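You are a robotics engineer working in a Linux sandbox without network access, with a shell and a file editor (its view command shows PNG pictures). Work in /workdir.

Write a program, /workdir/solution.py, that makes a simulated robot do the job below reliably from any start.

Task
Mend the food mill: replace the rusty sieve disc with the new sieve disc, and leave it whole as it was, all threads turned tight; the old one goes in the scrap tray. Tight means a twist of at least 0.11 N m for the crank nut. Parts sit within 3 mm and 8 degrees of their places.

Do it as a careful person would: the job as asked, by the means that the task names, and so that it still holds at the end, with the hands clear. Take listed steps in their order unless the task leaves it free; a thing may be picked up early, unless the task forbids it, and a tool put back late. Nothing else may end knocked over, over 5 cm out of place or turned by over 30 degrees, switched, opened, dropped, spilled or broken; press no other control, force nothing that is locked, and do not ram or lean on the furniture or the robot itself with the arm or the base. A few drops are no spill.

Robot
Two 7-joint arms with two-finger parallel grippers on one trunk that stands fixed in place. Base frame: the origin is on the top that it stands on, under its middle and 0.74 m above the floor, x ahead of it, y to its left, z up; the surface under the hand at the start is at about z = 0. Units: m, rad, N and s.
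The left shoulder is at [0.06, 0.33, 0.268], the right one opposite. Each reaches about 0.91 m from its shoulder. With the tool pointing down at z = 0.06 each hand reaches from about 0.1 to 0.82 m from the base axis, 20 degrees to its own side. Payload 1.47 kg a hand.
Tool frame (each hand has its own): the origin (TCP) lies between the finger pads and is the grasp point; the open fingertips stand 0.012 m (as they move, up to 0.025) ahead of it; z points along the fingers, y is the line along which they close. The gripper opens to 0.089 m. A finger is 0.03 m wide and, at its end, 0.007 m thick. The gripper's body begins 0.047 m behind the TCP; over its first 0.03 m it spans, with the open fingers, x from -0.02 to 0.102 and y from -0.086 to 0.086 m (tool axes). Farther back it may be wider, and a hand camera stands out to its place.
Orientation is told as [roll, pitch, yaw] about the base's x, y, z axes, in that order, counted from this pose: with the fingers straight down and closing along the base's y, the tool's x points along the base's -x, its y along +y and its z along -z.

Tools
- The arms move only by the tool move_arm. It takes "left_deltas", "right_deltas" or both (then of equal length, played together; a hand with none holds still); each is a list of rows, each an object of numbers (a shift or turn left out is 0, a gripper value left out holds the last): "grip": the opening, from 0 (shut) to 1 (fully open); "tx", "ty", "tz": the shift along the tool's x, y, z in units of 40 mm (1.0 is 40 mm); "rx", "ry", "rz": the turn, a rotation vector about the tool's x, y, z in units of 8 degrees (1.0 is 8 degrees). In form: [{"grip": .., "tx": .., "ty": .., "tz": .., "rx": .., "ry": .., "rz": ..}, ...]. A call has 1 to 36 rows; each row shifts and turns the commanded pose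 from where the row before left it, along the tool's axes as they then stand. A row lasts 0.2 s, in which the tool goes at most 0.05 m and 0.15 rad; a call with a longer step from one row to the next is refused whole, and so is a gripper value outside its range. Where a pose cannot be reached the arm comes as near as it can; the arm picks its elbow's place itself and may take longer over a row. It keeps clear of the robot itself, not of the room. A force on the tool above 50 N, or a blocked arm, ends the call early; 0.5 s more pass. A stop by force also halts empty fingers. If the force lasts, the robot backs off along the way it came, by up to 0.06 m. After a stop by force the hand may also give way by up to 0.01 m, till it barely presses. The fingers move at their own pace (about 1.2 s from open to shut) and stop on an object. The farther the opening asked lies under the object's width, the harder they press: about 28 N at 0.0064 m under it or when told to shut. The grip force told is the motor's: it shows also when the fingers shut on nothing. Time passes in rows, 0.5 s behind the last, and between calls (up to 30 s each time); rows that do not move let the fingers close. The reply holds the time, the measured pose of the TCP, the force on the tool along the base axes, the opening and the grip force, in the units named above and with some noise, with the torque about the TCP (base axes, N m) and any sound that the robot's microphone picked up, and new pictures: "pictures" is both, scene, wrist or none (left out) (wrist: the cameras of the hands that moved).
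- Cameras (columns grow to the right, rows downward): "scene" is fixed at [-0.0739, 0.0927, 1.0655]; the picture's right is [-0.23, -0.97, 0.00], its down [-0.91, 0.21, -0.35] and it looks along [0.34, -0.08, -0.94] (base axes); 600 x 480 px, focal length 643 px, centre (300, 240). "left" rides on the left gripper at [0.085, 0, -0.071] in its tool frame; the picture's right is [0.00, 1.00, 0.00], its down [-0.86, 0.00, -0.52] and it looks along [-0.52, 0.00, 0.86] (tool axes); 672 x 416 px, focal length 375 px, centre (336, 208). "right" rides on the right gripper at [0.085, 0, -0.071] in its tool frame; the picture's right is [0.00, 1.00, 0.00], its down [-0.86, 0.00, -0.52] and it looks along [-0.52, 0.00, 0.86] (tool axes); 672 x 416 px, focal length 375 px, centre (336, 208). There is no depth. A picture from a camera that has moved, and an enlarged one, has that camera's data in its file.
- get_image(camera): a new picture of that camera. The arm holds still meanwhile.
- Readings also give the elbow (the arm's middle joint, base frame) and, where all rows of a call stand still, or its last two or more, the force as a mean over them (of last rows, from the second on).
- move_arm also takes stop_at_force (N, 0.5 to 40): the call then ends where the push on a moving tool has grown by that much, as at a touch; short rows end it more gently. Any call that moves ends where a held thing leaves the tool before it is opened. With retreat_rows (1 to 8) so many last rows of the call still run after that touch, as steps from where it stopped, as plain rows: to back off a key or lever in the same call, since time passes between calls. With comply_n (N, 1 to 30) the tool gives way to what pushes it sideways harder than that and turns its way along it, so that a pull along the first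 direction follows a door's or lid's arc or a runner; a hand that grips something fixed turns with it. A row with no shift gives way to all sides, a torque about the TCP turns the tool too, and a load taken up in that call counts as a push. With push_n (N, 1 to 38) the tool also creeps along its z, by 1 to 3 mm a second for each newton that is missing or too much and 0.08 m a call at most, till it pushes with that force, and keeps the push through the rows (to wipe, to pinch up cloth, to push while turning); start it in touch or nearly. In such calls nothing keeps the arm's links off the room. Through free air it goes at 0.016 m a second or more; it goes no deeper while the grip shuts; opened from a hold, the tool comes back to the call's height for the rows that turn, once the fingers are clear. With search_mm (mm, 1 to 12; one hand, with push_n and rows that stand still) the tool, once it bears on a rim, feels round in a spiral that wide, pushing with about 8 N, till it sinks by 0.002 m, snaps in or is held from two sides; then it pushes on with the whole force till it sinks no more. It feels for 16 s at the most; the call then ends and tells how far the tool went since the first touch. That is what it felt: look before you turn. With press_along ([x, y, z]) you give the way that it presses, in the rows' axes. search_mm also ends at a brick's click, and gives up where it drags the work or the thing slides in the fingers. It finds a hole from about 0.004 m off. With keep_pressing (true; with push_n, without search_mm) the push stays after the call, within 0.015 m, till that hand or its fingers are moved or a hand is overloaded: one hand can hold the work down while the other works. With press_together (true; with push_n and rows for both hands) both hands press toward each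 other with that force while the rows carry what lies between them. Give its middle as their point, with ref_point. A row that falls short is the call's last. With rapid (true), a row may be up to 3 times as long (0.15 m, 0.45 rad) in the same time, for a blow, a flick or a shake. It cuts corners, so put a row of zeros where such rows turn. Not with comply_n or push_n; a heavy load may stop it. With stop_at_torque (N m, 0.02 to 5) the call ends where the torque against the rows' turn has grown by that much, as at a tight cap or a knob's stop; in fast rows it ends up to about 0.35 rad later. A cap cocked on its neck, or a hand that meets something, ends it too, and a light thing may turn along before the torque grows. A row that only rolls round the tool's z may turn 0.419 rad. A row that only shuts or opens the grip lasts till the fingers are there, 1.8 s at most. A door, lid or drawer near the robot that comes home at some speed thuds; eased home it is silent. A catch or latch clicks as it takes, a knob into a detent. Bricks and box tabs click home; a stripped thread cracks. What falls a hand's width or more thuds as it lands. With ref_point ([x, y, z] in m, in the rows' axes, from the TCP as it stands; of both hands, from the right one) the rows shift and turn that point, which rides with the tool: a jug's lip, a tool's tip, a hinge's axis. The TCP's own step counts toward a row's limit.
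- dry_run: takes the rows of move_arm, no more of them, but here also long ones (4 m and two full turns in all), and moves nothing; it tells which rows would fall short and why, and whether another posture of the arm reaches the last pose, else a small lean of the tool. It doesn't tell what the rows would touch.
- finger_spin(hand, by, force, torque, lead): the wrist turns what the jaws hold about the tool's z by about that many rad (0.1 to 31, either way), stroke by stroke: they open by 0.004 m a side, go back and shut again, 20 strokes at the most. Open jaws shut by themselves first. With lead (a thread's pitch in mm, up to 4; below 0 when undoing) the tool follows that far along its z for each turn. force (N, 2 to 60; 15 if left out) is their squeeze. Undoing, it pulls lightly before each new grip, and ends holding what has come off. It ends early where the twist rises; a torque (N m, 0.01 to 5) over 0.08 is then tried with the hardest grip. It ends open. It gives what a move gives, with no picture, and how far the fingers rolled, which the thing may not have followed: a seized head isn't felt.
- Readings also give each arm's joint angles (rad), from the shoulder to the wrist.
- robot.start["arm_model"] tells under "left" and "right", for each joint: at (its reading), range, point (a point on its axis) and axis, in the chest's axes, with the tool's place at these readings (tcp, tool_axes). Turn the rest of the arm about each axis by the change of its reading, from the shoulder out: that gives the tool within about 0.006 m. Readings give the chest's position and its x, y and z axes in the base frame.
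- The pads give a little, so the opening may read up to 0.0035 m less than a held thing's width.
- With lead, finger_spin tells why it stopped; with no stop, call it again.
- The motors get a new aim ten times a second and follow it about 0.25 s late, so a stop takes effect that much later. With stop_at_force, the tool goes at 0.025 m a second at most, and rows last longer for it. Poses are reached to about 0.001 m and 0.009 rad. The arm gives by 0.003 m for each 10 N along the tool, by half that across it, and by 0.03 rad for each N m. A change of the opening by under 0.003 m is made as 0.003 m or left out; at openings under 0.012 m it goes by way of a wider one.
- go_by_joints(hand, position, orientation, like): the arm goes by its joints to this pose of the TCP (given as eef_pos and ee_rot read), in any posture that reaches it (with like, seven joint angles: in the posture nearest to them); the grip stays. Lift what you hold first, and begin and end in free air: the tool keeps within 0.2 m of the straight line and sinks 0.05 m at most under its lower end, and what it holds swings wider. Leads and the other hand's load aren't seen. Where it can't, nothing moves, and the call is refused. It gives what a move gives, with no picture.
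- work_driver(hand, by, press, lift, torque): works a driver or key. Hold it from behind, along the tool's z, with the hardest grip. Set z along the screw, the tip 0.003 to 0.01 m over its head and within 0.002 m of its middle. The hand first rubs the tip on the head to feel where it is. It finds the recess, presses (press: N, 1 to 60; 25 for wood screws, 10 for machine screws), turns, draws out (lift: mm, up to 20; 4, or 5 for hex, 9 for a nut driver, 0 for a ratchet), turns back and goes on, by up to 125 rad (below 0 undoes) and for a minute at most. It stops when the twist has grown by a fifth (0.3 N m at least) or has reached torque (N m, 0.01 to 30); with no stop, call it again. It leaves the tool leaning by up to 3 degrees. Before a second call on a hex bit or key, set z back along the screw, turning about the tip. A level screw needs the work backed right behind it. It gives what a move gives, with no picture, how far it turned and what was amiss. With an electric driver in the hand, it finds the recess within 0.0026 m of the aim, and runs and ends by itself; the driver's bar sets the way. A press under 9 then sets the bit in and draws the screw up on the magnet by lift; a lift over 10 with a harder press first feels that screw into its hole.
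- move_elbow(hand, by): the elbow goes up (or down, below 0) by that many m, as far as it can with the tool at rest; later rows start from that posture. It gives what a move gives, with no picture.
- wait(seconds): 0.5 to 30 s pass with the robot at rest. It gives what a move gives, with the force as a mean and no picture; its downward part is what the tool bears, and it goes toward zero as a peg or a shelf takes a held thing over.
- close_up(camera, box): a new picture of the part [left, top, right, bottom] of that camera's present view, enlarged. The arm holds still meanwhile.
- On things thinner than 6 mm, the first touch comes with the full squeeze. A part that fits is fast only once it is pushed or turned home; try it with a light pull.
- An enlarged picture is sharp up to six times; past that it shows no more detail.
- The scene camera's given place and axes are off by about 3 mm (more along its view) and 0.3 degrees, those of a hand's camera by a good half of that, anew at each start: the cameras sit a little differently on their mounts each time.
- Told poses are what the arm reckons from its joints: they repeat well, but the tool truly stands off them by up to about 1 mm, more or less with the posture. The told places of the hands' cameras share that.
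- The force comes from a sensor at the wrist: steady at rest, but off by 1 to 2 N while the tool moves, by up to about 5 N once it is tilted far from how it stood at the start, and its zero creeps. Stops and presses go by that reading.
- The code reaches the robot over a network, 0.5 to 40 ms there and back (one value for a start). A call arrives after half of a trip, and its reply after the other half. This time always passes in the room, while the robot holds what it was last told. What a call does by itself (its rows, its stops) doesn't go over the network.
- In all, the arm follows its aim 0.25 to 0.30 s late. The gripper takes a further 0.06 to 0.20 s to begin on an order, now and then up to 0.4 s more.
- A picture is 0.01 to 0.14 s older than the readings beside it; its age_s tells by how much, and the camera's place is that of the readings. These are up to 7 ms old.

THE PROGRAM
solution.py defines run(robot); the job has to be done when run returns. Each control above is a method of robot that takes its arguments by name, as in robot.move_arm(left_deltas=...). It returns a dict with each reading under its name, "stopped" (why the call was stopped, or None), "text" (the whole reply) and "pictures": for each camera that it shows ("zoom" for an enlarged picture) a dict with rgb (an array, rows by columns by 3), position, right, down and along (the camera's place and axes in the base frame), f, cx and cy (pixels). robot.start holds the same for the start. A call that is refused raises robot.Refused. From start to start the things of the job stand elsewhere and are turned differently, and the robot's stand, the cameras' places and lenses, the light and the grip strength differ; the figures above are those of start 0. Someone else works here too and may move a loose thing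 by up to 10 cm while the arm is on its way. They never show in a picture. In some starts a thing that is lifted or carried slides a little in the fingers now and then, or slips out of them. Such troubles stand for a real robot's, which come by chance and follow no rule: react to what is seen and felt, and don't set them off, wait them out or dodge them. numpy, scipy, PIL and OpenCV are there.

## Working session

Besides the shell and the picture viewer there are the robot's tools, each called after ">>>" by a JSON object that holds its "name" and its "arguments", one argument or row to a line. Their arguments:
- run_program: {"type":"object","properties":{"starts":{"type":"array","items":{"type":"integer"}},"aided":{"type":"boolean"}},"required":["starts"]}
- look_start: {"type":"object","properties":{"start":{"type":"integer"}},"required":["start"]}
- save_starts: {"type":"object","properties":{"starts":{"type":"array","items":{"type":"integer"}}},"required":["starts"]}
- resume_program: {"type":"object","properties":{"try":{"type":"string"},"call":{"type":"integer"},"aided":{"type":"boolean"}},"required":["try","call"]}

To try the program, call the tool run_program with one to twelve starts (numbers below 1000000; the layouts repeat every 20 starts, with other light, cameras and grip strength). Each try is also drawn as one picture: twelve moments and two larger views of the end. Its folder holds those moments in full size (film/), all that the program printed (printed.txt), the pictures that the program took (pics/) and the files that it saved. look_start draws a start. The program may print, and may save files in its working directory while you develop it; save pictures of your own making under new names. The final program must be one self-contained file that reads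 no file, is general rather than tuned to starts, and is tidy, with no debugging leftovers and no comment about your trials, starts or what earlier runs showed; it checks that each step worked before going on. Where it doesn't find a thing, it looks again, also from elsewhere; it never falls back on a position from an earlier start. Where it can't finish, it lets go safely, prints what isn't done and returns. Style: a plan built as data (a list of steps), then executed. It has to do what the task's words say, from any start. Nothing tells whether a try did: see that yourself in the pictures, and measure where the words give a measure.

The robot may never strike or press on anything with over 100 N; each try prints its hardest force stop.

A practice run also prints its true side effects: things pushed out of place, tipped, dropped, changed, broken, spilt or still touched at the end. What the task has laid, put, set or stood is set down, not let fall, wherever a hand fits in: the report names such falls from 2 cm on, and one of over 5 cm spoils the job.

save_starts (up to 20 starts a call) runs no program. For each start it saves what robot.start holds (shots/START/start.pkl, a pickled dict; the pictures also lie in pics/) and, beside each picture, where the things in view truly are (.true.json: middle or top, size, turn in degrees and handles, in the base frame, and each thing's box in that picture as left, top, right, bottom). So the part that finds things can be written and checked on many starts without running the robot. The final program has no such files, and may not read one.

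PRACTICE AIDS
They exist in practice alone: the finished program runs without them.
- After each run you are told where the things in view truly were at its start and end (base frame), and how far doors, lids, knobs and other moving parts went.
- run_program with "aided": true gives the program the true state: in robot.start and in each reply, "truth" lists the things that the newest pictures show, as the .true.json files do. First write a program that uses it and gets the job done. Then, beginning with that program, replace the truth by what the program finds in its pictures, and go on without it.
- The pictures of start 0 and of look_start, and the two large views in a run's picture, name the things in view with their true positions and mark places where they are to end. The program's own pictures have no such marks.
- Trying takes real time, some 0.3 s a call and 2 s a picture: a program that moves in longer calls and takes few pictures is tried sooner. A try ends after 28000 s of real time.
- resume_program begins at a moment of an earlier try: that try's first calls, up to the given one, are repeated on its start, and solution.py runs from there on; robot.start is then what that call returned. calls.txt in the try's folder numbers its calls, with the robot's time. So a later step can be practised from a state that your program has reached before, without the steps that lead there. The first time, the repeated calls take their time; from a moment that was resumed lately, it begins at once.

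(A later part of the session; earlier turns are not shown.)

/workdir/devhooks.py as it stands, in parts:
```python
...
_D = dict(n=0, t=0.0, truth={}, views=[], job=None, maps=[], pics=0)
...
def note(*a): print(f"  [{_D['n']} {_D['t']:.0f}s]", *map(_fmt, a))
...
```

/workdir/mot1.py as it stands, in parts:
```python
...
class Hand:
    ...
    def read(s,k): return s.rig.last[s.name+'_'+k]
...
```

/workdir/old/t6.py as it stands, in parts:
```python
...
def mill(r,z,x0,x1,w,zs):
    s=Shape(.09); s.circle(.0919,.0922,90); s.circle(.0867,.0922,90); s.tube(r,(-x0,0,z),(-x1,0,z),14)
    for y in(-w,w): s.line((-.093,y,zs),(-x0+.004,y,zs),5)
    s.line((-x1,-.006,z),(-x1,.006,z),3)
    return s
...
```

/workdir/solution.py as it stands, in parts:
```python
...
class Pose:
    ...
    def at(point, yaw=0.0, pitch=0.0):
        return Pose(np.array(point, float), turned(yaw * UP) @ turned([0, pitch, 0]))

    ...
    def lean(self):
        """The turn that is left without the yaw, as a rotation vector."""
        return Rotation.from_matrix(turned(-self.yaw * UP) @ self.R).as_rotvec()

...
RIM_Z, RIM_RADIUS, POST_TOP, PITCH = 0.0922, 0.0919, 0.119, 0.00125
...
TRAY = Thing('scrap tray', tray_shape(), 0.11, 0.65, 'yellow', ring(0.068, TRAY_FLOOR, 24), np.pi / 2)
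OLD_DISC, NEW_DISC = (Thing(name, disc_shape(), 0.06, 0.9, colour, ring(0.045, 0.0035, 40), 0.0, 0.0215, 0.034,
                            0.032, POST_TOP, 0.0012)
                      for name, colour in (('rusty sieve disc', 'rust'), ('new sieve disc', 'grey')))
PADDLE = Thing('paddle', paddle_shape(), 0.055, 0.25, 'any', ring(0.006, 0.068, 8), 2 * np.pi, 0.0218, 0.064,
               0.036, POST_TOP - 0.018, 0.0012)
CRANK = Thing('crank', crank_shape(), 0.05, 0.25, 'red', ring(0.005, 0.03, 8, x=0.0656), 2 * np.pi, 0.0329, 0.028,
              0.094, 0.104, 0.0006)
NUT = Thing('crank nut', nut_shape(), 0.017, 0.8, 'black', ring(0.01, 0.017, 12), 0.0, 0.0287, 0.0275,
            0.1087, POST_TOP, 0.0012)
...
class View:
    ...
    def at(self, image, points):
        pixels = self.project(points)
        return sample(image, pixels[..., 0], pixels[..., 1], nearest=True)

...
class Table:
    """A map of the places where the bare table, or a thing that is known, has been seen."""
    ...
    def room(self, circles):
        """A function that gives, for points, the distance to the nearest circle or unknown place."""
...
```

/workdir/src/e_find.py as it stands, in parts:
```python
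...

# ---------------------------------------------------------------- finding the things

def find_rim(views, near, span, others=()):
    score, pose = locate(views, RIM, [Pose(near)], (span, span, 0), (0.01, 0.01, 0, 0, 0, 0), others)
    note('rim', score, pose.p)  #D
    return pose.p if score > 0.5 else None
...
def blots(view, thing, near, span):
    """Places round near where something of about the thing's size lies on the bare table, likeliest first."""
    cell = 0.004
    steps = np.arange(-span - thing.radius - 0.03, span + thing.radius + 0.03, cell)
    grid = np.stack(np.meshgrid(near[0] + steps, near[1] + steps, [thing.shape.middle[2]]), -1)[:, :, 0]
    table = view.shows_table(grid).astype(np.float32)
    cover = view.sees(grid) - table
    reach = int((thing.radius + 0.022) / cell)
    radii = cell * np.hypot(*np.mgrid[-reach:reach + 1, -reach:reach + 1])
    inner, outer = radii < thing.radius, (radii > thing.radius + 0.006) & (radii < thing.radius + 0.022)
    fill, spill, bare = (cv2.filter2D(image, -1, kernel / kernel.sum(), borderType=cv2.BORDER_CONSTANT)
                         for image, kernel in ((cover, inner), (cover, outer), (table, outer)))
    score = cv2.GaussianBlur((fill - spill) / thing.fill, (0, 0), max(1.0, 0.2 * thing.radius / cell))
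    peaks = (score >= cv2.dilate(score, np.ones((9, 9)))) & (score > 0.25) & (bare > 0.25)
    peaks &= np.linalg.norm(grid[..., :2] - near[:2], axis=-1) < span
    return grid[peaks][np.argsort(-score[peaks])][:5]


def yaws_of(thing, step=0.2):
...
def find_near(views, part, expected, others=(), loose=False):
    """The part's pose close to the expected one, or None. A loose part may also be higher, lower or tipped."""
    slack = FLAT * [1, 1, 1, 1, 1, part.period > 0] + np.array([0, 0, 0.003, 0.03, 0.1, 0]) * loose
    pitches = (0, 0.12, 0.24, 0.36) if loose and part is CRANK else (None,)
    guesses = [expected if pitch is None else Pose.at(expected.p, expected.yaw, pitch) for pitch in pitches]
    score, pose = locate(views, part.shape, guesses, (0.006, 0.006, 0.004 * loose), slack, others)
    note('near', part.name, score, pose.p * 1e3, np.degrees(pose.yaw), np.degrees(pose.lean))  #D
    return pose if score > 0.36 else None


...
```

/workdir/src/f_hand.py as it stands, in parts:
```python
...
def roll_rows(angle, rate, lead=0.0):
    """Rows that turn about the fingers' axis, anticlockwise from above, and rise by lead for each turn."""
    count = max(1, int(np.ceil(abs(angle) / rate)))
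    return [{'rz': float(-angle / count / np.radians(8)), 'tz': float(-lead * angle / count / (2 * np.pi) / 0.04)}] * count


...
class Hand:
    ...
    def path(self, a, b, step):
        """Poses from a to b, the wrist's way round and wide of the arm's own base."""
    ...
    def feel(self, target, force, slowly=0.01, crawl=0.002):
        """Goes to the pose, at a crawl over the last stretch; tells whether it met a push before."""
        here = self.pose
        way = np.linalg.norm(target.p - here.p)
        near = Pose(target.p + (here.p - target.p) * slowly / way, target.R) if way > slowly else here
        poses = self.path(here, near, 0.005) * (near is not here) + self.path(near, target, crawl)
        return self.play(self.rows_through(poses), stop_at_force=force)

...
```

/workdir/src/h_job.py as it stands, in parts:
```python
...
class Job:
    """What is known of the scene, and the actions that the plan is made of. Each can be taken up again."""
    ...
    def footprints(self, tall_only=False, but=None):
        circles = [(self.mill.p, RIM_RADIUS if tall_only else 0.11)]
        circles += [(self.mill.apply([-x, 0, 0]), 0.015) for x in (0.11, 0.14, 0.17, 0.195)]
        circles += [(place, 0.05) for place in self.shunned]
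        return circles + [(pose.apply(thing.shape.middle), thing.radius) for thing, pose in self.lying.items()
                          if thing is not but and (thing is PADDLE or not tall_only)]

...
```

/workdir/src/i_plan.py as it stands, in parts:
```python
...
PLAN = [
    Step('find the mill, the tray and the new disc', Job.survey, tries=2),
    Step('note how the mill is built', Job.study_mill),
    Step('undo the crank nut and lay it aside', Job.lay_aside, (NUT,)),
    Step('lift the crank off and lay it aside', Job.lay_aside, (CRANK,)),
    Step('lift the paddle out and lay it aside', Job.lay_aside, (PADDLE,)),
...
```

```bash
cd /workdir && cat src/h_job.py
```

```text
# ---------------------------------------------------------------- the job

VIEWPOINTS = [((0.38, 0.30), 0.5), ((0.33, 0.22), 1.4)]     # place, mirrored for the right hand, and roll
MORE_VIEWPOINTS = [((0.36, 0.02), 0.9), ((0.42, 0.42), 2.6), ((0.26, 0.1), 4.4)]
AIMS = [(0, 0), (1, 0), (-1, 0), (0, 1), (0, -1), (2, 0), (-2, 0)]      # in units of a part's play
PALM_Z = 0.072          # the TCP's height where the palm touches the post
TIGHT = 0.165           # the twist that the nut is turned to


class Job:
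    """What is known of the scene, and the actions that the plan is made of. Each can be taken up again."""

    def __init__(self, robot):
        link = Link(robot)
        self.left, self.right = Hand(link, 'left'), Hand(link, 'right')
        self.working = None     # the hand in use; the other one rests
        self.table = Table()
        self.mill = None        # its pose, with the origin on the table
        self.seats = {part: Pose(part.seat_z * UP) for part in (OLD_DISC, NEW_DISC, PADDLE, CRANK, NUT)}
        self.fitted = {}        # the parts on the post; their poses, like the seats, in the mill's frame
        self.lying = {}         # the poses of the things on the table
        self.shunned = []       # places where something unknown lies
        self.too_far = set()    # (hand, part) where the hand fell short
        self.free_turn = 0.0    # how far the nut can surely be turned before it bears

    # -------- what is where

    def pose_of(self, thing):
        return self.mill @ self.fitted[thing] if thing in self.fitted else self.lying[thing]

    def in_the_way(self, hand, but=None):
        """The shapes, with their poses, that may hide something from this hand's camera."""
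        shapes = [(part.shape, self.pose_of(part)) for part in self.fitted if part is not but]
        return shapes + [(RIM, self.mill)] + ([(hand.part.shape, hand.pose @ hand.hold)] if hand.part else [])

    def footprints(self, tall_only=False, but=None):
        circles = [(self.mill.p, RIM_RADIUS if tall_only else 0.11)]
        circles += [(self.mill.apply([-x, 0, 0]), 0.015) for x in (0.11, 0.14, 0.17, 0.195)]
        circles += [(place, 0.05) for place in self.shunned]
        return circles + [(pose.apply(thing.shape.middle), thing.radius) for thing, pose in self.lying.items()
                          if thing is not but and (thing is PADDLE or not tall_only)]

    # -------- looking

    def look(self, hand):
        picture = hand.link.call('get_image', camera=hand.name)['pictures'][hand.name]
        view = View(picture, hand.pose, hand.opening, hand.mount or Pose())
        if hand.table_tint is None:
            hand.table_tint = view.commonest_tint()
        view.table_tint = hand.table_tint
        if not hand.part:
            self.table.take_in(view)
        log_view(self, hand, view)  #D
        return view

    def overviews(self, hand, viewpoints):
        for (x, y), roll in viewpoints:
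            try:
                hand.travel(hand.over((x, y * hand.side), 0.42, roll, LOOK_DOWN), opening=None if hand.part else FULL_OPENING)
            except OutOfReach:
                pass
            yield self.look(hand)

    def views_of(self, hand, place):
        """Views from above the place, and then of the whole table, for as long as they are asked for."""
        reach = np.clip(apart(place, hand.base), 0.26, 0.66)
        point = hand.base + reach * heading(hand.bearing(place))
        for roll in (hand.easy_roll, hand.easy_roll + (1.6 if hand.easy_roll < np.pi else -1.6)):
            hand.travel(hand.over(point, 0.32, roll, LOOK_DOWN), opening=None if hand.part else FULL_OPENING)
            yield self.look(hand)
        yield from self.overviews(hand, VIEWPOINTS + MORE_VIEWPOINTS)

    def survey(self):
        views, middle = [], np.array([0.32, 0.0, 0.0])
        for viewpoints in (VIEWPOINTS, MORE_VIEWPOINTS):
            for hand in (self.left, self.right):
                self.use(hand, calibrated=False)
                views += self.overviews(hand, viewpoints)
            centre = find_rim(views, middle, 0.4)
            yaw = None if centre is None else find_handle(views, centre)
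            for thing in (TRAY, NEW_DISC):
                self.lying[thing] = max((find_standing(view, thing, middle, 0.6) for view in views), key=lambda fit: fit[0])[1]
            if yaw is not None and all(self.lying.values()):
                self.mill = Pose.at(centre, yaw)
                self.table.explain(self.footprints())
                return
        raise Trouble('the mill, the tray and the new disc are not all to be seen')

    def use(self, hand, calibrated=True):
        """Gets the other hand out of the way."""
        (self.left if hand is self.right else self.right).rest()
        self.working = hand
        if calibrated and hand.mount is None:
            self.calibrate(hand)

    def calibrate(self, hand):
        """Looks at the mill's rim from all sides, to learn how the camera sits on the hand."""
        views = []
        for roll, z in ((0.8, 0.24), (2.35, 0.175), (3.9, 0.22), (5.45, 0.175)):
            hand.travel(hand.over(self.mill.p, z, roll), opening=0.05)
            views.append(self.look(hand))
            if self.track_mill(hand, views[-1]) > 0.015:
                raise Trouble('the mill has moved')
        mount, centre = calibrate(views, self.mill.p)
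        note('mount', hand.name, mount.p * 1e3, np.degrees(mount.lean), [round(quality([view], RIM, Pose(centre)), 2) for view in views])  #D
        yaw = find_handle(views, centre)
        if yaw is None or min(quality([view], RIM, Pose(centre)) for view in views) < 0.6:
            raise Trouble('the views of the mill do not agree')
        hand.mount, self.mill = mount, Pose.at(centre, yaw)
        return views

    def study_mill(self):
        """Notes how the crank and the paddle stand, to put them back the same way."""
        hand = self.right
        self.use(hand, calibrated=False)
        views = self.calibrate(hand)
        self.fitted = {part: self.seats[part] for part in (OLD_DISC, NUT)}
        guesses = [self.mill @ Pose.at(CRANK.seat_z * UP, yaw) for yaw in yaws_of(CRANK, 0.08)]
        score, crank = locate(views, CRANK.shape, guesses, (0.002, 0.002, 0), FLAT, self.in_the_way(hand))
        note('crank', score, crank.p, np.degrees(crank.yaw))  #D
        if score < 0.36:
            raise Trouble('the crank is not to be seen on the mill')
        self.fitted[CRANK] = self.seats[CRANK] = Pose.at(CRANK.seat_z * UP, crank.yaw - self.mill.yaw)
        seats = [Pose.at(PADDLE.seat_z * UP, self.seats[CRANK].yaw + k * np.pi / 2) for k in range(4)]
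        note('paddle', [round(quality(views, PADDLE.shape, self.mill @ seat, self.in_the_way(hand)), 2) for seat in seats])  #D
        self.seats[PADDLE] = max(seats, key=lambda seat: quality(views, PADDLE.shape, self.mill @ seat, self.in_the_way(hand)))
        self.fitted[PADDLE] = self.seats[PADDLE]

    def track_mill(self, hand, view):
        """Brings the mill's pose up to date, with more views if need be; tells by how much its place changed."""
        before = self.mill.p
        centre = find_rim([view], before, 0.014, self.in_the_way(hand))
        if centre is not None:
            yaw = find_handle([view], centre, self.in_the_way(hand))
            self.mill = Pose.at(centre, self.mill.yaw if yaw is None else yaw)
            compare('food mill bowl', self.mill)  #D
            return apart(centre, before)
        for view in self.views_of(hand, before):
            centre = find_rim([view], before, 0.25, self.in_the_way(hand)[-1:])
            yaw = None if centre is None else find_handle([view], centre, self.in_the_way(hand)[-1:])
            if yaw is not None:
                self.mill = Pose.at(centre, yaw)
                return np.inf
        raise Trouble('the mill is not to be seen')

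    def track(self, hand, view, thing):
        """Brings the thing's pose up to date, with more views if need be; tells by how much its place changed."""
        if thing in self.fitted:
            return self.track_mill(hand, view)
        before = self.lying[thing]
        _, pose = find_standing(view, thing, before.p, 0.16, self.in_the_way(hand), before)
        if pose is not None:
            self.lying[thing] = pose
            compare(thing.name, pose)  #D
            return apart(pose.p, before.p) + 0.03 * pose.angle_to(before) * (thing is CRANK)
        for view in self.views_of(hand, before.p):
            _, pose = find_standing(view, thing, before.p, 0.4, self.in_the_way(hand))
            if pose is not None:
                self.lying[thing] = pose
                return np.inf
        raise Trouble(f'the {thing.name} is not to be seen')

    def see_in_place(self, hand, view, part, loose=False):
        """Checks that the part is close to where it should be, and notes where exactly."""
        pose = find_near([view], part, self.pose_of(part), self.in_the_way(hand, but=part), loose)
        if pose is None:
            raise Trouble(f'the {part.name} is not where it was expected')
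        compare(part.name, pose)  #D
        if part in self.fitted:
            self.fitted[part] = self.mill.inverse() @ pose
        else:
            self.lying[part] = pose
        return pose

    def check_hold(self, hand, view):
        hold = find_held(view, hand.part, hand.hold)
        if hold is None:
            raise Trouble(f'the {hand.part.name} is not to be seen in the fingers')
        hand.hold = hold
        compare(hand.part.name, hand.pose @ hold)  #D

    # -------- choosing

    def hand_for(self, part):
        """The hand that holds the part, or else the one that reaches it best."""
        def awkwardness(hand):
            reach = apart(self.pose_of(part).p, hand.base)
            usual = self.left if part is OLD_DISC else self.right
            return max(0, 0.2 - reach) + max(0, reach - 0.68) + 0.001 * (hand is not usual) + ((hand, part) in self.too_far)
        hands = (self.left, self.right)
        return next((hand for hand in hands if hand.part is part), None) or min(hands, key=awkwardness)

    def yaw_at(self, hand, point, but=None, penalty=lambda yaw: 0.0):
        """The hand's yaw at a low point that leaves its body most room and turns the wrist least."""
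        room = self.table.room(self.footprints(tall_only=True, but=but))

        def cost(roll):
            pose = hand.over(point, 0.0, roll)
            crowding = np.maximum(0, 0.03 - room(pose.apply(BODY)))
            return 100 * crowding.mean() + 10 * crowding.max() + 0.02 * abs(roll - hand.easy_roll) + penalty(pose.yaw)
        return hand.yaw_for(point, min(np.arange(0.7, 5.65, 0.1), key=cost))

    def grasp_for(self, hand, part):
        pose = self.pose_of(part)
        if part is CRANK:
            return pose @ Pose(part.grip_z * UP)
        if part in self.fitted:
            return hand.over(self.mill.p, pose.p[2] + part.grip_z, hand.easy_roll)

        def strain_at_mill(yaw):
            roll = hand.roll_for(self.mill.p, yaw + (self.mill @ self.seats[part]).yaw - pose.yaw)
            return max(0.0, abs(roll - np.pi) - 2.2) * (part is PADDLE)
        return Pose.at(pose.p + part.grip_z * UP, self.yaw_at(hand, pose.p, part, strain_at_mill))

    def spot_for(self, hand, part):
        """A free place for the part: near the mill, in easy reach, and away from all that is tall or unknown."""
        spots = self.table.grid.reshape(-1, 3)
        reach = np.linalg.norm(spots - hand.base, axis=1)
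        way = self.mill.p + np.linspace(0.3, 0.9, 5)[:, None, None] * (spots - self.mill.p)
        extent = part.radius + part.shape.middle[0]
        cost = (np.linalg.norm(spots - self.mill.p, axis=1)
                + 12 * np.maximum(0, extent + 0.04 - self.table.room(self.footprints(but=part))(spots))
                + 5 * np.maximum(0, 0.13 - self.table.room(self.footprints(tall_only=True, but=part))(spots))
                + 5 * np.maximum(0, 0.06 - self.table.room([])(way)).max(axis=0)
                + 5 * (np.maximum(0, 0.28 - reach) + np.maximum(0, reach - 0.58)))
        log_map(self, spots[cost.argmin()], cost.min())  #D
        return spots[cost.argmin()]

    def upright(self, hand, point, hand_yaw):
        """The pose of the held part when it stands upright at the point and the hand has about this yaw."""
        return Pose.at(point, hand_yaw + hand.hold.yaw)

    # -------- taking a part

    def fetch(self, part):
        """Gets the part into a hand, from the mill or from the table; gives that hand."""
        hand = self.hand_for(part)
        if hand.part is part:
            return hand
        self.use(hand)
        try:
            self.grip(hand, part)
        except OutOfReach:
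            self.too_far ^= {(hand, part)}
            raise
        if part is NUT and part in self.fitted:
            self.unscrew(hand)
        hold = hand.pose.inverse() @ self.pose_of(part)
        hand.part, hand.hold = part, Pose(hold.p * [1, 0, 1], hold.R)
        self.lying.pop(part, None)
        hand.rise(by_feel=self.fitted.pop(part, None) is not None)
        return hand

    def grip(self, hand, part):
        """Follows the part if it has been moved, comes down round it by feel, and shuts the fingers."""
        def above(grasp):
            return Pose(at_height(grasp.p, max(grasp.p[2] + 0.055, 0.175 if part in self.fitted else 0.095)), grasp.R)

        for _ in range(5):
            hand.travel(above(self.grasp_for(hand, part)), opening=part.width + 0.02)
            view = self.look(hand)
            if self.track(hand, view, part) < 0.012:
                break
        else:
            raise Trouble(f'the {part.name} does not stay in its place')
        if part is CRANK and part in self.fitted:
            self.see_in_place(hand, view, part, loose=True)
        grasp = self.grasp_for(hand, part)
        hand.settle(above(grasp), 0.001)
        on_palm = part in self.fitted and grasp.p[2] < PALM_Z
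        if hand.feel(grasp, 3, slowly=0.014 if on_palm else 0.004) and not (on_palm and hand.pose.p[2] < PALM_Z + 0.002):
            raise Trouble(f'the hand met something on its way down to the {part.name}')
        hand.play([STILL])
        pose = self.see_in_place(hand, self.look(hand), part, loose=part is CRANK and part in self.fitted)
        off = hand.pose.inverse().apply(pose.apply(part.grip_z * UP * (part is CRANK))) * [1, 1, 0]
        if np.linalg.norm(off) > 0.0012:
            hand.go(Pose(hand.pose.apply(off), hand.pose.R))
        hand.shut_on(part)

    def nut_turned(self, angle):
        nut = self.fitted[NUT]
        self.fitted[NUT] = Pose(max(NUT.seat_z, nut.p[2] + PITCH * angle / (2 * np.pi)) * UP)
        self.free_turn = max(0.0, self.free_turn + angle)

    def regrip_nut(self, hand, direction):
        hand.regrip(NUT, self.pose_of(NUT).p + NUT.grip_z * UP, direction)

    def unscrew(self, hand):
        """Turns the gripped nut stroke by stroke, until a light pull shows it to be off its thread."""
        self.nut_turned(0.0)
        if hand.room_to_turn(1) < 2:
            self.regrip_nut(hand, 1)
        hand.play(roll_rows(0.65, 0.06, PITCH))
        for _ in range(16):
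            angle = hand.room_to_turn(1)
            hand.play(roll_rows(angle, 0.41, PITCH) + [STILL])
            height = hand.pose.p[2]
            fast = hand.tug()
            note('undo', self.free_turn, fast, hand.pose.p, height, hand.reading('force'), hand.opening, hand.wrist)  #D
            if not fast:
                self.fitted[NUT] = self.mill.inverse() @ hand.pose.raised(-NUT.grip_z)
                return
            self.nut_turned(angle)
            self.regrip_nut(hand, 1)
        raise Trouble('the nut does not come off')

    # -------- putting a part down

    def set_down(self, hand, pose):
        """Lowers the held part by feel until it stands at pose, lets go and checks that it stays."""
        part, target = hand.part, pose @ hand.hold.inverse()
        hand.go(target.raised(0.024), step=0.01)
        if not hand.feel(target.raised(-0.014), 3, slowly=0.024, crawl=0.0025) or hand.pose.p[2] > target.p[2] + 0.008:
            self.shunned.append(pose.p)
            raise Trouble(f'the {part.name} did not come to stand')
        note('contact', hand.pose.p[2] - target.p[2])  #D
        self.lying[part] = pose
        hand.let_go()
        hand.go(Pose(at_height(hand.pose.p, hand.pose.p[2] + 0.07), hand.pose.R), step=0.02)
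        self.see_in_place(hand, self.look(hand), part)

    def lay_aside(self, part):
        if part not in self.fitted and part in self.lying:
            return
        hand = self.fetch(part)
        spot = self.spot_for(hand, part)
        yaw = self.yaw_at(hand, spot)
        hand.travel(self.upright(hand, spot + 0.08 * UP, yaw) @ hand.hold.inverse())
        view = self.look(hand)
        self.check_hold(hand, view)
        ground = spot + np.vstack([ring(share * (part.radius + 0.015), 0.0, 16) for share in (0.3, 0.65, 1.0)])
        ground = ground[view.sees(ground) & ~part.shape.hides(hand.pose @ hand.hold, ground, view.camera.p)]
        note('ground', len(ground), view.shows_table(ground).sum())  #D
        if np.count_nonzero(~view.shows_table(ground)) > 8:
            self.shunned.append(spot)
            raise Trouble('something lies on the chosen place')
        self.set_down(hand, self.upright(hand, spot, yaw))

    def scrap(self, part):
        hand = self.fetch(part)
        for z in (0.13, 0.06):
            for _ in range(5):
                yaw = self.yaw_at(hand, self.lying[TRAY].p) if z > 0.1 else hand.pose.yaw
                hand.travel(self.upright(hand, self.lying[TRAY].p + z * UP, yaw) @ hand.hold.inverse())
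                view = self.look(hand)
                self.check_hold(hand, view)
                if self.track(hand, view, TRAY) < 0.012:
                    break
            else:
                raise Trouble('the tray does not stay in its place')
        self.set_down(hand, self.upright(hand, self.lying[TRAY].p + TRAY_FLOOR * UP, hand.pose.yaw))

    # -------- putting a part on the post

    def seat_of(self, hand, part):
        """Where the held part has to come to lie."""
        if part is CRANK:
            paddle = self.pose_of(PADDLE)
            return Pose.at(at_height(paddle.p, part.seat_z), paddle.yaw + self.seats[CRANK].yaw - self.seats[PADDLE].yaw)
        if part is PADDLE:
            return self.mill @ self.seats[part] @ Pose.at((0, 0, 0), 0.035)     # tightening drags it back by that
        roll = np.pi + hand.side * 2.6 if part is NUT else hand.easy_roll
        return self.upright(hand, at_height(self.mill.p, part.seat_z), hand.yaw_for(self.mill.p, roll))

    def aim(self, hand, part):
        """Holds the part over the post and looks; gives the part's seat."""
        for _ in range(5):
            seat = self.seat_of(hand, part)
            hand.travel(Pose(at_height(seat.p, CLEAR_Z + 0.002), seat.R) @ hand.hold.inverse())
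            view = self.look(hand)
            self.check_hold(hand, view)
            if self.track_mill(hand, view) < 0.008:
                if part is CRANK:
                    self.see_in_place(hand, view, PADDLE)
                return self.seat_of(hand, part)
        raise Trouble('the mill does not stay in its place')

    def fit(self, part):
        """Slides the part onto the post, trying next to the aim where it meets an edge."""
        if part not in self.fitted:
            hand = self.fetch(part)
            seat = self.aim(hand, part)
            for x, y in AIMS:
                if self.enter(hand, part, Pose(seat.p + hand.pose.R @ [x, y, 0] * part.play, seat.R)):
                    break
            else:
                raise Trouble(f'the {part.name} does not go onto the post')
            self.fitted[part] = self.mill.inverse() @ seat
            hand.let_go()
        hand = self.working
        hand.rise()
        view = self.look(hand)
        if self.track_mill(hand, view) > 0.015:
            raise Trouble('the mill has moved')
        height = self.see_in_place(hand, view, part, loose=True).p[2] - part.seat_z
        if height > 0.005:
            raise Trouble(f'the {part.name} stands {height:.3f} m too high')
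        if part is not CRANK:
            self.fitted[part] = Pose.at(part.seat_z * UP, self.fitted[part].yaw)

    def over_entry(self, hand, part, seat):
        """Brings the part to just above where it slides on; gives the hand's pose for the seated part."""
        home = seat @ hand.hold.inverse()
        start = home.raised(part.entry_z - part.seat_z + 0.004)
        if hand.pose.p[2] > start.p[2] + 0.004:
            hand.settle(Pose(at_height(start.p, hand.pose.p[2]), start.R), 0.0015)
            if hand.feel(start, 4, slowly=0.003):
                raise Trouble(f'the {part.name} met something over the post')
        else:
            hand.go(Pose(at_height(hand.pose.p, start.p[2]), hand.pose.R))
        hand.settle(start, 0.4 * part.play)
        return home

    def enter(self, hand, part, seat):
        """One try at sliding the part down to that seat; tells whether it got there."""
        home = self.over_entry(hand, part, seat)
        depth = part.entry_z - part.seat_z
        note('enter', hand.pose.p, home.p)  #D
        if hand.feel(home.raised(depth - 0.007), 4, slowly=0.02, crawl=0.0015) and hand.pose.p[2] > home.p[2] + depth - 0.004:
            note('stalled', hand.pose.p[2] - home.p[2] - depth, hand.reading('force'))  #D
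            return False
        lowest = max(home.p[2], PALM_Z + 0.002)
        hand.slide(Pose(at_height(home.p, lowest - 0.003 * (lowest == home.p[2])), home.R), 5, slowly=0.008)
        note('down', hand.pose.p[2] - lowest, hand.reading('force'))  #D
        if hand.pose.p[2] > lowest + 0.004:
            raise Trouble(f'the {part.name} sticks on the post')
        return True

    def start_nut(self):
        """Sets the nut on the post and turns it under a light push until its thread has taken."""
        if NUT not in self.fitted:
            hand = self.fetch(NUT)
            home = self.over_entry(hand, NUT, self.aim(hand, NUT))
            if not hand.feel(home, 3, slowly=0.02, crawl=0.0015):
                raise Trouble('the nut did not meet the post')
            nut = hand.pose @ hand.hold
            note('nut on post', nut.p, hand.reading('force'))  #D
            angles = np.arange(0.135, hand.room_to_turn(-1), 0.135)
            hand.play(hand.rows_through([Pose.at(nut.p, nut.yaw - angle) @ hand.hold.inverse() for angle in angles]), push_n=4)
            note('first stroke', hand.pose.p, hand.reading('force'), hand.wrist)  #D
            self.fitted[NUT], hand.part = Pose((hand.pose @ hand.hold).p[2] * UP), None
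            self.free_turn -= angles[-1]
        else:
            hand = self.working
            self.grip(hand, NUT)
        for _ in range(4):
            fast = hand.tug()
            note('started', fast, hand.pose.p, hand.reading('force'))  #D
            if fast:
                return
            hand.feel(hand.pose.raised(-0.009), 3, crawl=0.0015)
            self.regrip_nut(hand, -1)
            angle = hand.room_to_turn(-1)
            hand.play(roll_rows(-angle, 0.135), push_n=4)
            self.nut_turned(-angle)
        raise Trouble('the thread does not take')

    def tighten(self):
        hand = self.working
        if hand.opening > NUT.width + 0.003:
            self.grip(hand, NUT)
        for _ in range(16):
            self.regrip_nut(hand, -1)
            fast = min(hand.room_to_turn(-1), max(0.0, self.free_turn - 3))
            slow = max(0.0, hand.room_to_turn(-1) - fast - 0.1)
            rows = roll_rows(-fast, 0.41, PITCH) * (fast > 0) + roll_rows(-slow, 0.13, PITCH) * (slow > 0)
            bears = hand.play(rows + [STILL], stop_at_torque=0.07 if slow else 0.12)
            self.nut_turned(-fast - slow)
            note('do', fast, slow, bears, hand.pose.p, hand.twist, hand.opening, hand.wrist)  #D
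            if bears and self.snug(hand):
                hand.let_go()
                return
        raise Trouble('the nut does not get tight')

    def snug(self, hand):
        """Turns on in small steps and reads the twist at rest; tells whether the nut is tight."""
        if hand.room_to_turn(-1) < 1.0:
            self.regrip_nut(hand, -1)
        twists = []
        while len(twists) < 26:
            hand.play(roll_rows(-0.044, 0.1) + [STILL] * 2)
            twists.append(hand.twist)
            note('snug', hand.twist, hand.opening)  #D
            if twists[-1] >= TIGHT or min(twists[-8:]) >= 0.125 and len(twists) >= 8:
                return True
            if len(twists) >= 7 and max(twists[-7:]) < 0.04:
                break
        return False

    def inspect(self):
        """Looks from two sides whether every part sits in its place."""
        hand, views = self.working, []
        for turn in (0.0, 1.5 if hand.easy_roll < np.pi else -1.5):
            hand.travel(hand.over(self.mill.p, 0.18, hand.easy_roll + turn), opening=0.06)
            views.append(self.look(hand))
            if self.track_mill(hand, views[-1]) > 0.015:
                raise Trouble('the mill has moved')
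        for part in (NUT, CRANK, PADDLE, NEW_DISC):
            seat = self.mill @ self.seats[part]
            pose = find_near(views, part, Pose(seat.p, self.pose_of(part).R), self.in_the_way(hand, but=part), loose=True)
            compare(part.name, pose)  #D
            if pose is None or np.linalg.norm(pose.p - seat.p) > 0.0025 or pose.tilt > 0.1:
                raise Trouble(f'the {part.name} does not sit in its place')
            self.fitted[part] = self.mill.inverse() @ pose

    def clear_hands(self):
        for hand in (self.left, self.right):
            hand.rest()

    # -------- after trouble

    def recover(self, trouble):
        """Frees the hands from whatever they were at, so that the action can begin again."""
        if isinstance(trouble, Slipped):
            self.lying[trouble.part] = Pose.at(at_height(trouble.pose.p, 0.0), trouble.pose.yaw)
        for hand in (self.left, self.right):
            if not hand.part and hand.opening < 0.036:
                hand.let_go()
            hand.rise(by_feel=True)

    def give_up(self):
        for hand in (self.left, self.right):
            if hand.part:
                self.lay_aside(hand.part)
        self.clear_hands()
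```

```bash
cd /workdir && cat src/i_plan.py build.py devhooks.py
```

```text
# ---------------------------------------------------------------- the plan

@dataclass
class Step:
    aim: str
    action: object
    arguments: tuple = ()
    tries: int = 5


PLAN = [
    Step('find the mill, the tray and the new disc', Job.survey, tries=2),
    Step('note how the mill is built', Job.study_mill),
    Step('undo the crank nut and lay it aside', Job.lay_aside, (NUT,)),
    Step('lift the crank off and lay it aside', Job.lay_aside, (CRANK,)),
    Step('lift the paddle out and lay it aside', Job.lay_aside, (PADDLE,)),
    Step('put the rusty disc in the scrap tray', Job.scrap, (OLD_DISC,)),
    Step('put the new disc in', Job.fit, (NEW_DISC,)),
    Step('put the paddle back', Job.fit, (PADDLE,)),
    Step('put the crank back', Job.fit, (CRANK,)),
    Step('start the crank nut on its thread', Job.start_nut),
    Step('turn the crank nut tight', Job.tighten),
    Step('check that the mill is whole', Job.inspect, tries=2),
    Step('take the hands clear', Job.clear_hands),
]


def carry_out(job, step):
    """Tries the step, recovering after each trouble; tells whether it is done."""
    trouble = None
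    for _ in range(step.tries):
        try:
            if trouble:
                job.recover(trouble)
            note('=====', step.aim)  #D
            step.action(job, *step.arguments)
            return True
        except Trouble as new_trouble:
            trouble = new_trouble
            print(f'{step.aim}: {trouble}')
    return False


def run(robot):
    job = Job(robot)
    for number, step in enumerate(PLAN):
        if not carry_out(job, step):
            carry_out(job, Step('let go safely', Job.give_up, tries=3))
            print('Not done: ' + '; '.join(rest.aim for rest in PLAN[number:]))
            return
    print('The mill is mended.')
import glob, sys, re
s=''.join(open(f).read() for f in sorted(glob.glob('/workdir/src/*.py')))
if 'final' in sys.argv: s=''.join(l for l in s.splitlines(True) if not l.rstrip().endswith('#D'))
else:
    s+=open('/workdir/devhooks.py').read()
    for f in sys.argv[1:]: s+=open(f).read()
compile(s,'solution.py','exec'); open('/workdir/solution.py','w').write(s); print(len(s.splitlines()),'lines')


# ======== development hooks
import pickle as _pk, traceback as _tb, time as _time
np.set_printoptions(suppress=True, precision=4, linewidth=200)
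_D = dict(n=0, t=0.0, truth={}, views=[], job=None, maps=[], pics=0)
_NAMES = {'new sieve disc': 'sieve disc', 'paddle': 'mill paddle', 'crank': 'mill crank'}
def _fmt(x):
    if isinstance(x, (float, np.floating)): return round(float(x), 4)
    if isinstance(x, np.ndarray): return x.round(4 if np.abs(x).max() < 1 else 1)
    return x
def note(*a): print(f"  [{_D['n']} {_D['t']:.0f}s]", *map(_fmt, a))
def log_call(link, control, arguments, reply):
    _D['n'] += 1; _D['t'] = reply.get('t', _D['t'])
    if reply.get('stopped') and 'asked' not in reply['stopped']: note('STOP', control, reply['stopped'])
    for k in reply:
        if 'sound' in k or 'hear' in k: note('SOUND', reply[k])
    if control == 'get_image': _D['truth'] = {t['name']: t for t in reply.get('truth') or []}
def log_view(job, hand, view):
    _D['job'] = job
    P = lambda p: None if p is None else (p.p.copy(), p.R.copy())
    _D['views'].append(dict(n=_D['n'], hand=hand.name, pose=P(hand.pose), opening=hand.opening, mount=P(hand.mount), tint=hand.table_tint, part=hand.part and hand.part.name,
                            hold=P(hand.hold), mill=P(job.mill), fitted={k.name: P(v) for k, v in job.fitted.items()}, lying={k.name: P(v) for k, v in job.lying.items()}, truth=_D['truth'], joints=hand.reading('joint angles')))
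    _pk.dump(_D['views'], open('views.pkl', 'wb'))
def log_map(job, spot, cost):
    note('spot', spot, cost)
    im = np.dstack([job.table.known * 200] * 3).astype(np.uint8)
    for c, r in job.footprints(): im[job.table.distance(c) < r] = (200, 100, 0)
    im[job.table.distance(spot) < 0.02] = (0, 0, 255)
    cv2.imwrite(f"map{_D['n']}.png", cv2.resize(im.transpose(1, 0, 2)[::-1, ::-1], None, fx=4, fy=4, interpolation=cv2.INTER_NEAREST))
def compare(name, pose):
    t = _D['truth'].get(_NAMES.get(name, name))
    if not t or 'centre' not in t or pose is None: return
    off = {'crank': (0.0317, 0, 0.0168), 'paddle': (0.009, 0, 0.034), 'food mill bowl': (-0.0513, 0.0085, 0.059), 'crank nut': (0, 0, 0.0085)}.get(name, (0, 0, 0.01))
    a = np.radians(t['yaw'])
    c = Pose.at(pose.p, a + (0 if name in ('crank', 'paddle', 'food mill bowl') else 0)).apply(off) if name != 'crank' else pose.apply(off)
    note('   truth', name, 'err mm', ((c - t['centre']) * 1e3).round(1), 'yaw', round(np.degrees(pose.yaw), 1), t['yaw'], 'tilt', round(np.degrees(pose.tilt), 1), t['tilt'], 'at', t['centre'])
_run = run
def run(robot):
    try: _run(robot)
    except Exception: _tb.print_exc(); print(_tb.format_exc())
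    note('end')
```

```bash
cd /workdir && python3 - <<'E'
import re
def sub(f,a,b,n=1):
    s=open(f).read(); assert s.count(a)>=1,(f,a); open(f,'w').write(s.replace(a,b) if n==0 else s.replace(a,b,n))
# roll_rows: empty for no angle
sub('src/f_hand.py',"    count = max(1, int(np.ceil(abs(angle) / rate)))\n    return [{'rz': float(-angle / count / np.radians(8)), 'tz': float(-lead * angle / count / (2 * np.pi) / 0.04)}] * count",
 "    count = int(np.ceil(abs(angle) / rate))\n    return [{'rz': float(-angle / count / np.radians(8)), 'tz': float(-lead * angle / count / (2 * np.pi) / 0.04)} for _ in range(count)]")
sub('src/h_job.py',"rows = roll_rows(-fast, 0.41, PITCH) * (fast > 0) + roll_rows(-slow, 0.13, PITCH) * (slow > 0)","rows = roll_rows(-fast, 0.41, PITCH) + roll_rows(-slow, 0.13, PITCH)")
sub('src/f_hand.py',"poses = self.path(here, near, 0.005) * (near is not here) + self.path(near, target, crawl)","poses = ([] if near is here else self.path(here, near, 0.005)) + self.path(near, target, crawl)")
# robot's own feet
sub('src/e_find.py',"    peaks &= np.linalg.norm(grid[..., :2] - near[:2], axis=-1) < span\n","    peaks &= np.linalg.norm(grid[..., :2] - near[:2], axis=-1) < span\n    for foot in ROBOT_FEET:\n        peaks &= np.linalg.norm(grid[..., :2] - foot, axis=-1) > 0.09\n")
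sub('src/e_find.py',"# ---------------------------------------------------------------- finding the things\n","# ---------------------------------------------------------------- finding the things\n\nROBOT_FEET = [(0.06, 0.33), (0.06, -0.33), (0.0, 0.0)]\n\n")
sub('src/e_find.py',"""    pitches = (0, 0.12, 0.24, 0.36) if loose and part is CRANK else (None,)
    guesses = [expected if pitch is None else Pose.at(expected.p, expected.yaw, pitch) for pitch in pitches]
""","""    pitches = (0, 0.12, 0.24, 0.36) if loose and part is CRANK else (expected.lean[1],)
    guesses = [Pose.at(expected.p, expected.yaw + turn, pitch) for pitch in pitches
               for turn in ((-0.12, -0.06, 0, 0.06, 0.12) if part.period else (0,))]
""")
sub('src/h_job.py',"""        cost = (np.linalg.norm(spots - self.mill.p, axis=1)
                + 12 * np.maximum(0, extent + 0.04 - self.table.room(self.footprints(but=part))(spots))
                + 5 * np.maximum(0, 0.13 - self.table.room(self.footprints(tall_only=True, but=part))(spots))
""","""        headroom = self.table.room(self.footprints(tall_only=True, but=part))(spots)
        cost = (np.linalg.norm(spots - self.mill.p, axis=1)
                + 12 * np.maximum(0, extent + 0.04 - self.table.room(self.footprints(but=part))(spots))
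                + 5 * np.maximum(0, 0.13 - headroom) + 0.7 * np.maximum(0, 0.2 - headroom)
""")
sub('src/i_plan.py',"            note('=====', step.aim)  #D\n","            note('=====', step.aim); snapshot(job, step)  #D\n")
sub('src/i_plan.py',"    job = Job(robot)\n    for number, step in enumerate(PLAN):\n","    job = Job(robot)\n    for number, step in enumerate(PLAN):\n        if skip(job, number): continue  #D\n")
E
cat >> devhooks.py <<'E'
import io as _io, base64 as _b64, zlib as _zl
_THINGS = {t.name: t for t in (TRAY, OLD_DISC, NEW_DISC, PADDLE, CRANK, NUT)}
_RESUME = None
def snapshot(job, step):
    class P(_pk.Pickler):
        def persistent_id(self, o):
            if isinstance(o, Thing): return ('T', o.name)
            if isinstance(o, Link): return ('L',)
            if isinstance(o, Hand): return ('H', o.name)
            if isinstance(o, Pose): return ('P', o.p.tolist(), o.R.tolist())
            if isinstance(o, Table): return ('M', np.packbits(o.known).tobytes())
    f = _io.BytesIO(); P(f).dump((PLAN.index(step) if step in PLAN else -1, _D['n'], job.__dict__, job.left.__dict__, job.right.__dict__))
    open(f"state_{_D['n']}.txt", 'w').write(_b64.b64encode(_zl.compress(f.getvalue())).decode())
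def skip(job, number):
    global _RESUME
    if _RESUME is None: return False
    if isinstance(_RESUME, str):
        class U(_pk.Unpickler):
            def persistent_load(self, i):
                if i[0] == 'T': return _THINGS[i[1]]
                if i[0] == 'L': return job.left.link
                if i[0] == 'H': return hands[i[1]]
                if i[0] == 'P': return Pose(np.array(i[1]), np.array(i[2]))
                t = Table(); t.known = np.unpackbits(np.frombuffer(i[1], np.uint8))[:t.known.size].reshape(t.known.shape).astype(bool); return t
        hands = dict(left=job.left, right=job.right)
        _RESUME, _D['n'], j, l, r = U(_io.BytesIO(_zl.decompress(_b64.b64decode(_RESUME)))).load()
        job.__dict__.update(j); job.left.__dict__.update(l); job.right.__dict__.update(r)
    if number < _RESUME: return True
    _RESUME = None
    return False
E
cat > build.py <<'E'
import glob, sys, re
s=''.join(open(f).read() for f in sorted(glob.glob('/workdir/src/*.py')))
if 'final' in sys.argv: s=''.join(l for l in s.splitlines(True) if not l.rstrip().endswith('#D'))
else:
    s+=open('/workdir/devhooks.py').read()
    for f in sys.argv[1:]:
        s+= "\n_RESUME = %r\n" % open(f).read() if f.endswith('.txt') else open(f).read()
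compile(s,'solution.py','exec'); open('/workdir/solution.py','w').write(s); print(len(s.splitlines()),'lines')
E
python3 build.py; ls runs/014* ; tail -5 runs/014*/calls.txt; tail -30 runs/014*/printed.txt; nproc
```

```text
1552 lines
calls.txt
film
film.png
map50.png
map67.png
map84.png
pics
printed.txt
solution.py
views.pkl
213 444.1 s move_arm
214 448.3 s move_arm
215 453.2 s move_arm
216 457.4 s move_arm
217 462.7 s move_arm
Traceback (most recent call last):
  File "solution.py", line 1512, in run
    try: _run(robot)
         ~~~~^^^^^^^
  File "solution.py", line 1468, in run
    if not carry_out(job, step):
           ~~~~~~~~~^^^^^^^^^^^
  File "solution.py", line 1457, in carry_out
    step.action(job, *step.arguments)
    ~~~~~~~~~~~^^^^^^^^^^^^^^^^^^^^^^
  File "solution.py", line 1360, in tighten
    rows = roll_rows(-fast, 0.41, PITCH) * (fast > 0) + roll_rows(-slow, 0.13, PITCH) * (slow > 0)
           ~~~~~~~~~~~~~~~~~~~~~~~~~~~~~~^~~~~~~~~~~~
TypeError: can't multiply sequence by non-int of type 'numpy.bool'
Traceback (most recent call last):
  File "solution.py", line 1512, in run
    try: _run(robot)
         ~~~~^^^^^^^
  File "solution.py", line 1468, in run
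    if not carry_out(job, step):
           ~~~~~~~~~^^^^^^^^^^^
  File "solution.py", line 1457, in carry_out
    step.action(job, *step.arguments)
    ~~~~~~~~~~~^^^^^^^^^^^^^^^^^^^^^^
  File "solution.py", line 1360, in tighten
    rows = roll_rows(-fast, 0.41, PITCH) * (fast > 0) + roll_rows(-slow, 0.13, PITCH) * (slow > 0)
           ~~~~~~~~~~~~~~~~~~~~~~~~~~~~~~^~~~~~~~~~~~
TypeError: can't multiply sequence by non-int of type 'numpy.bool'

  [217 463s] end
2
```

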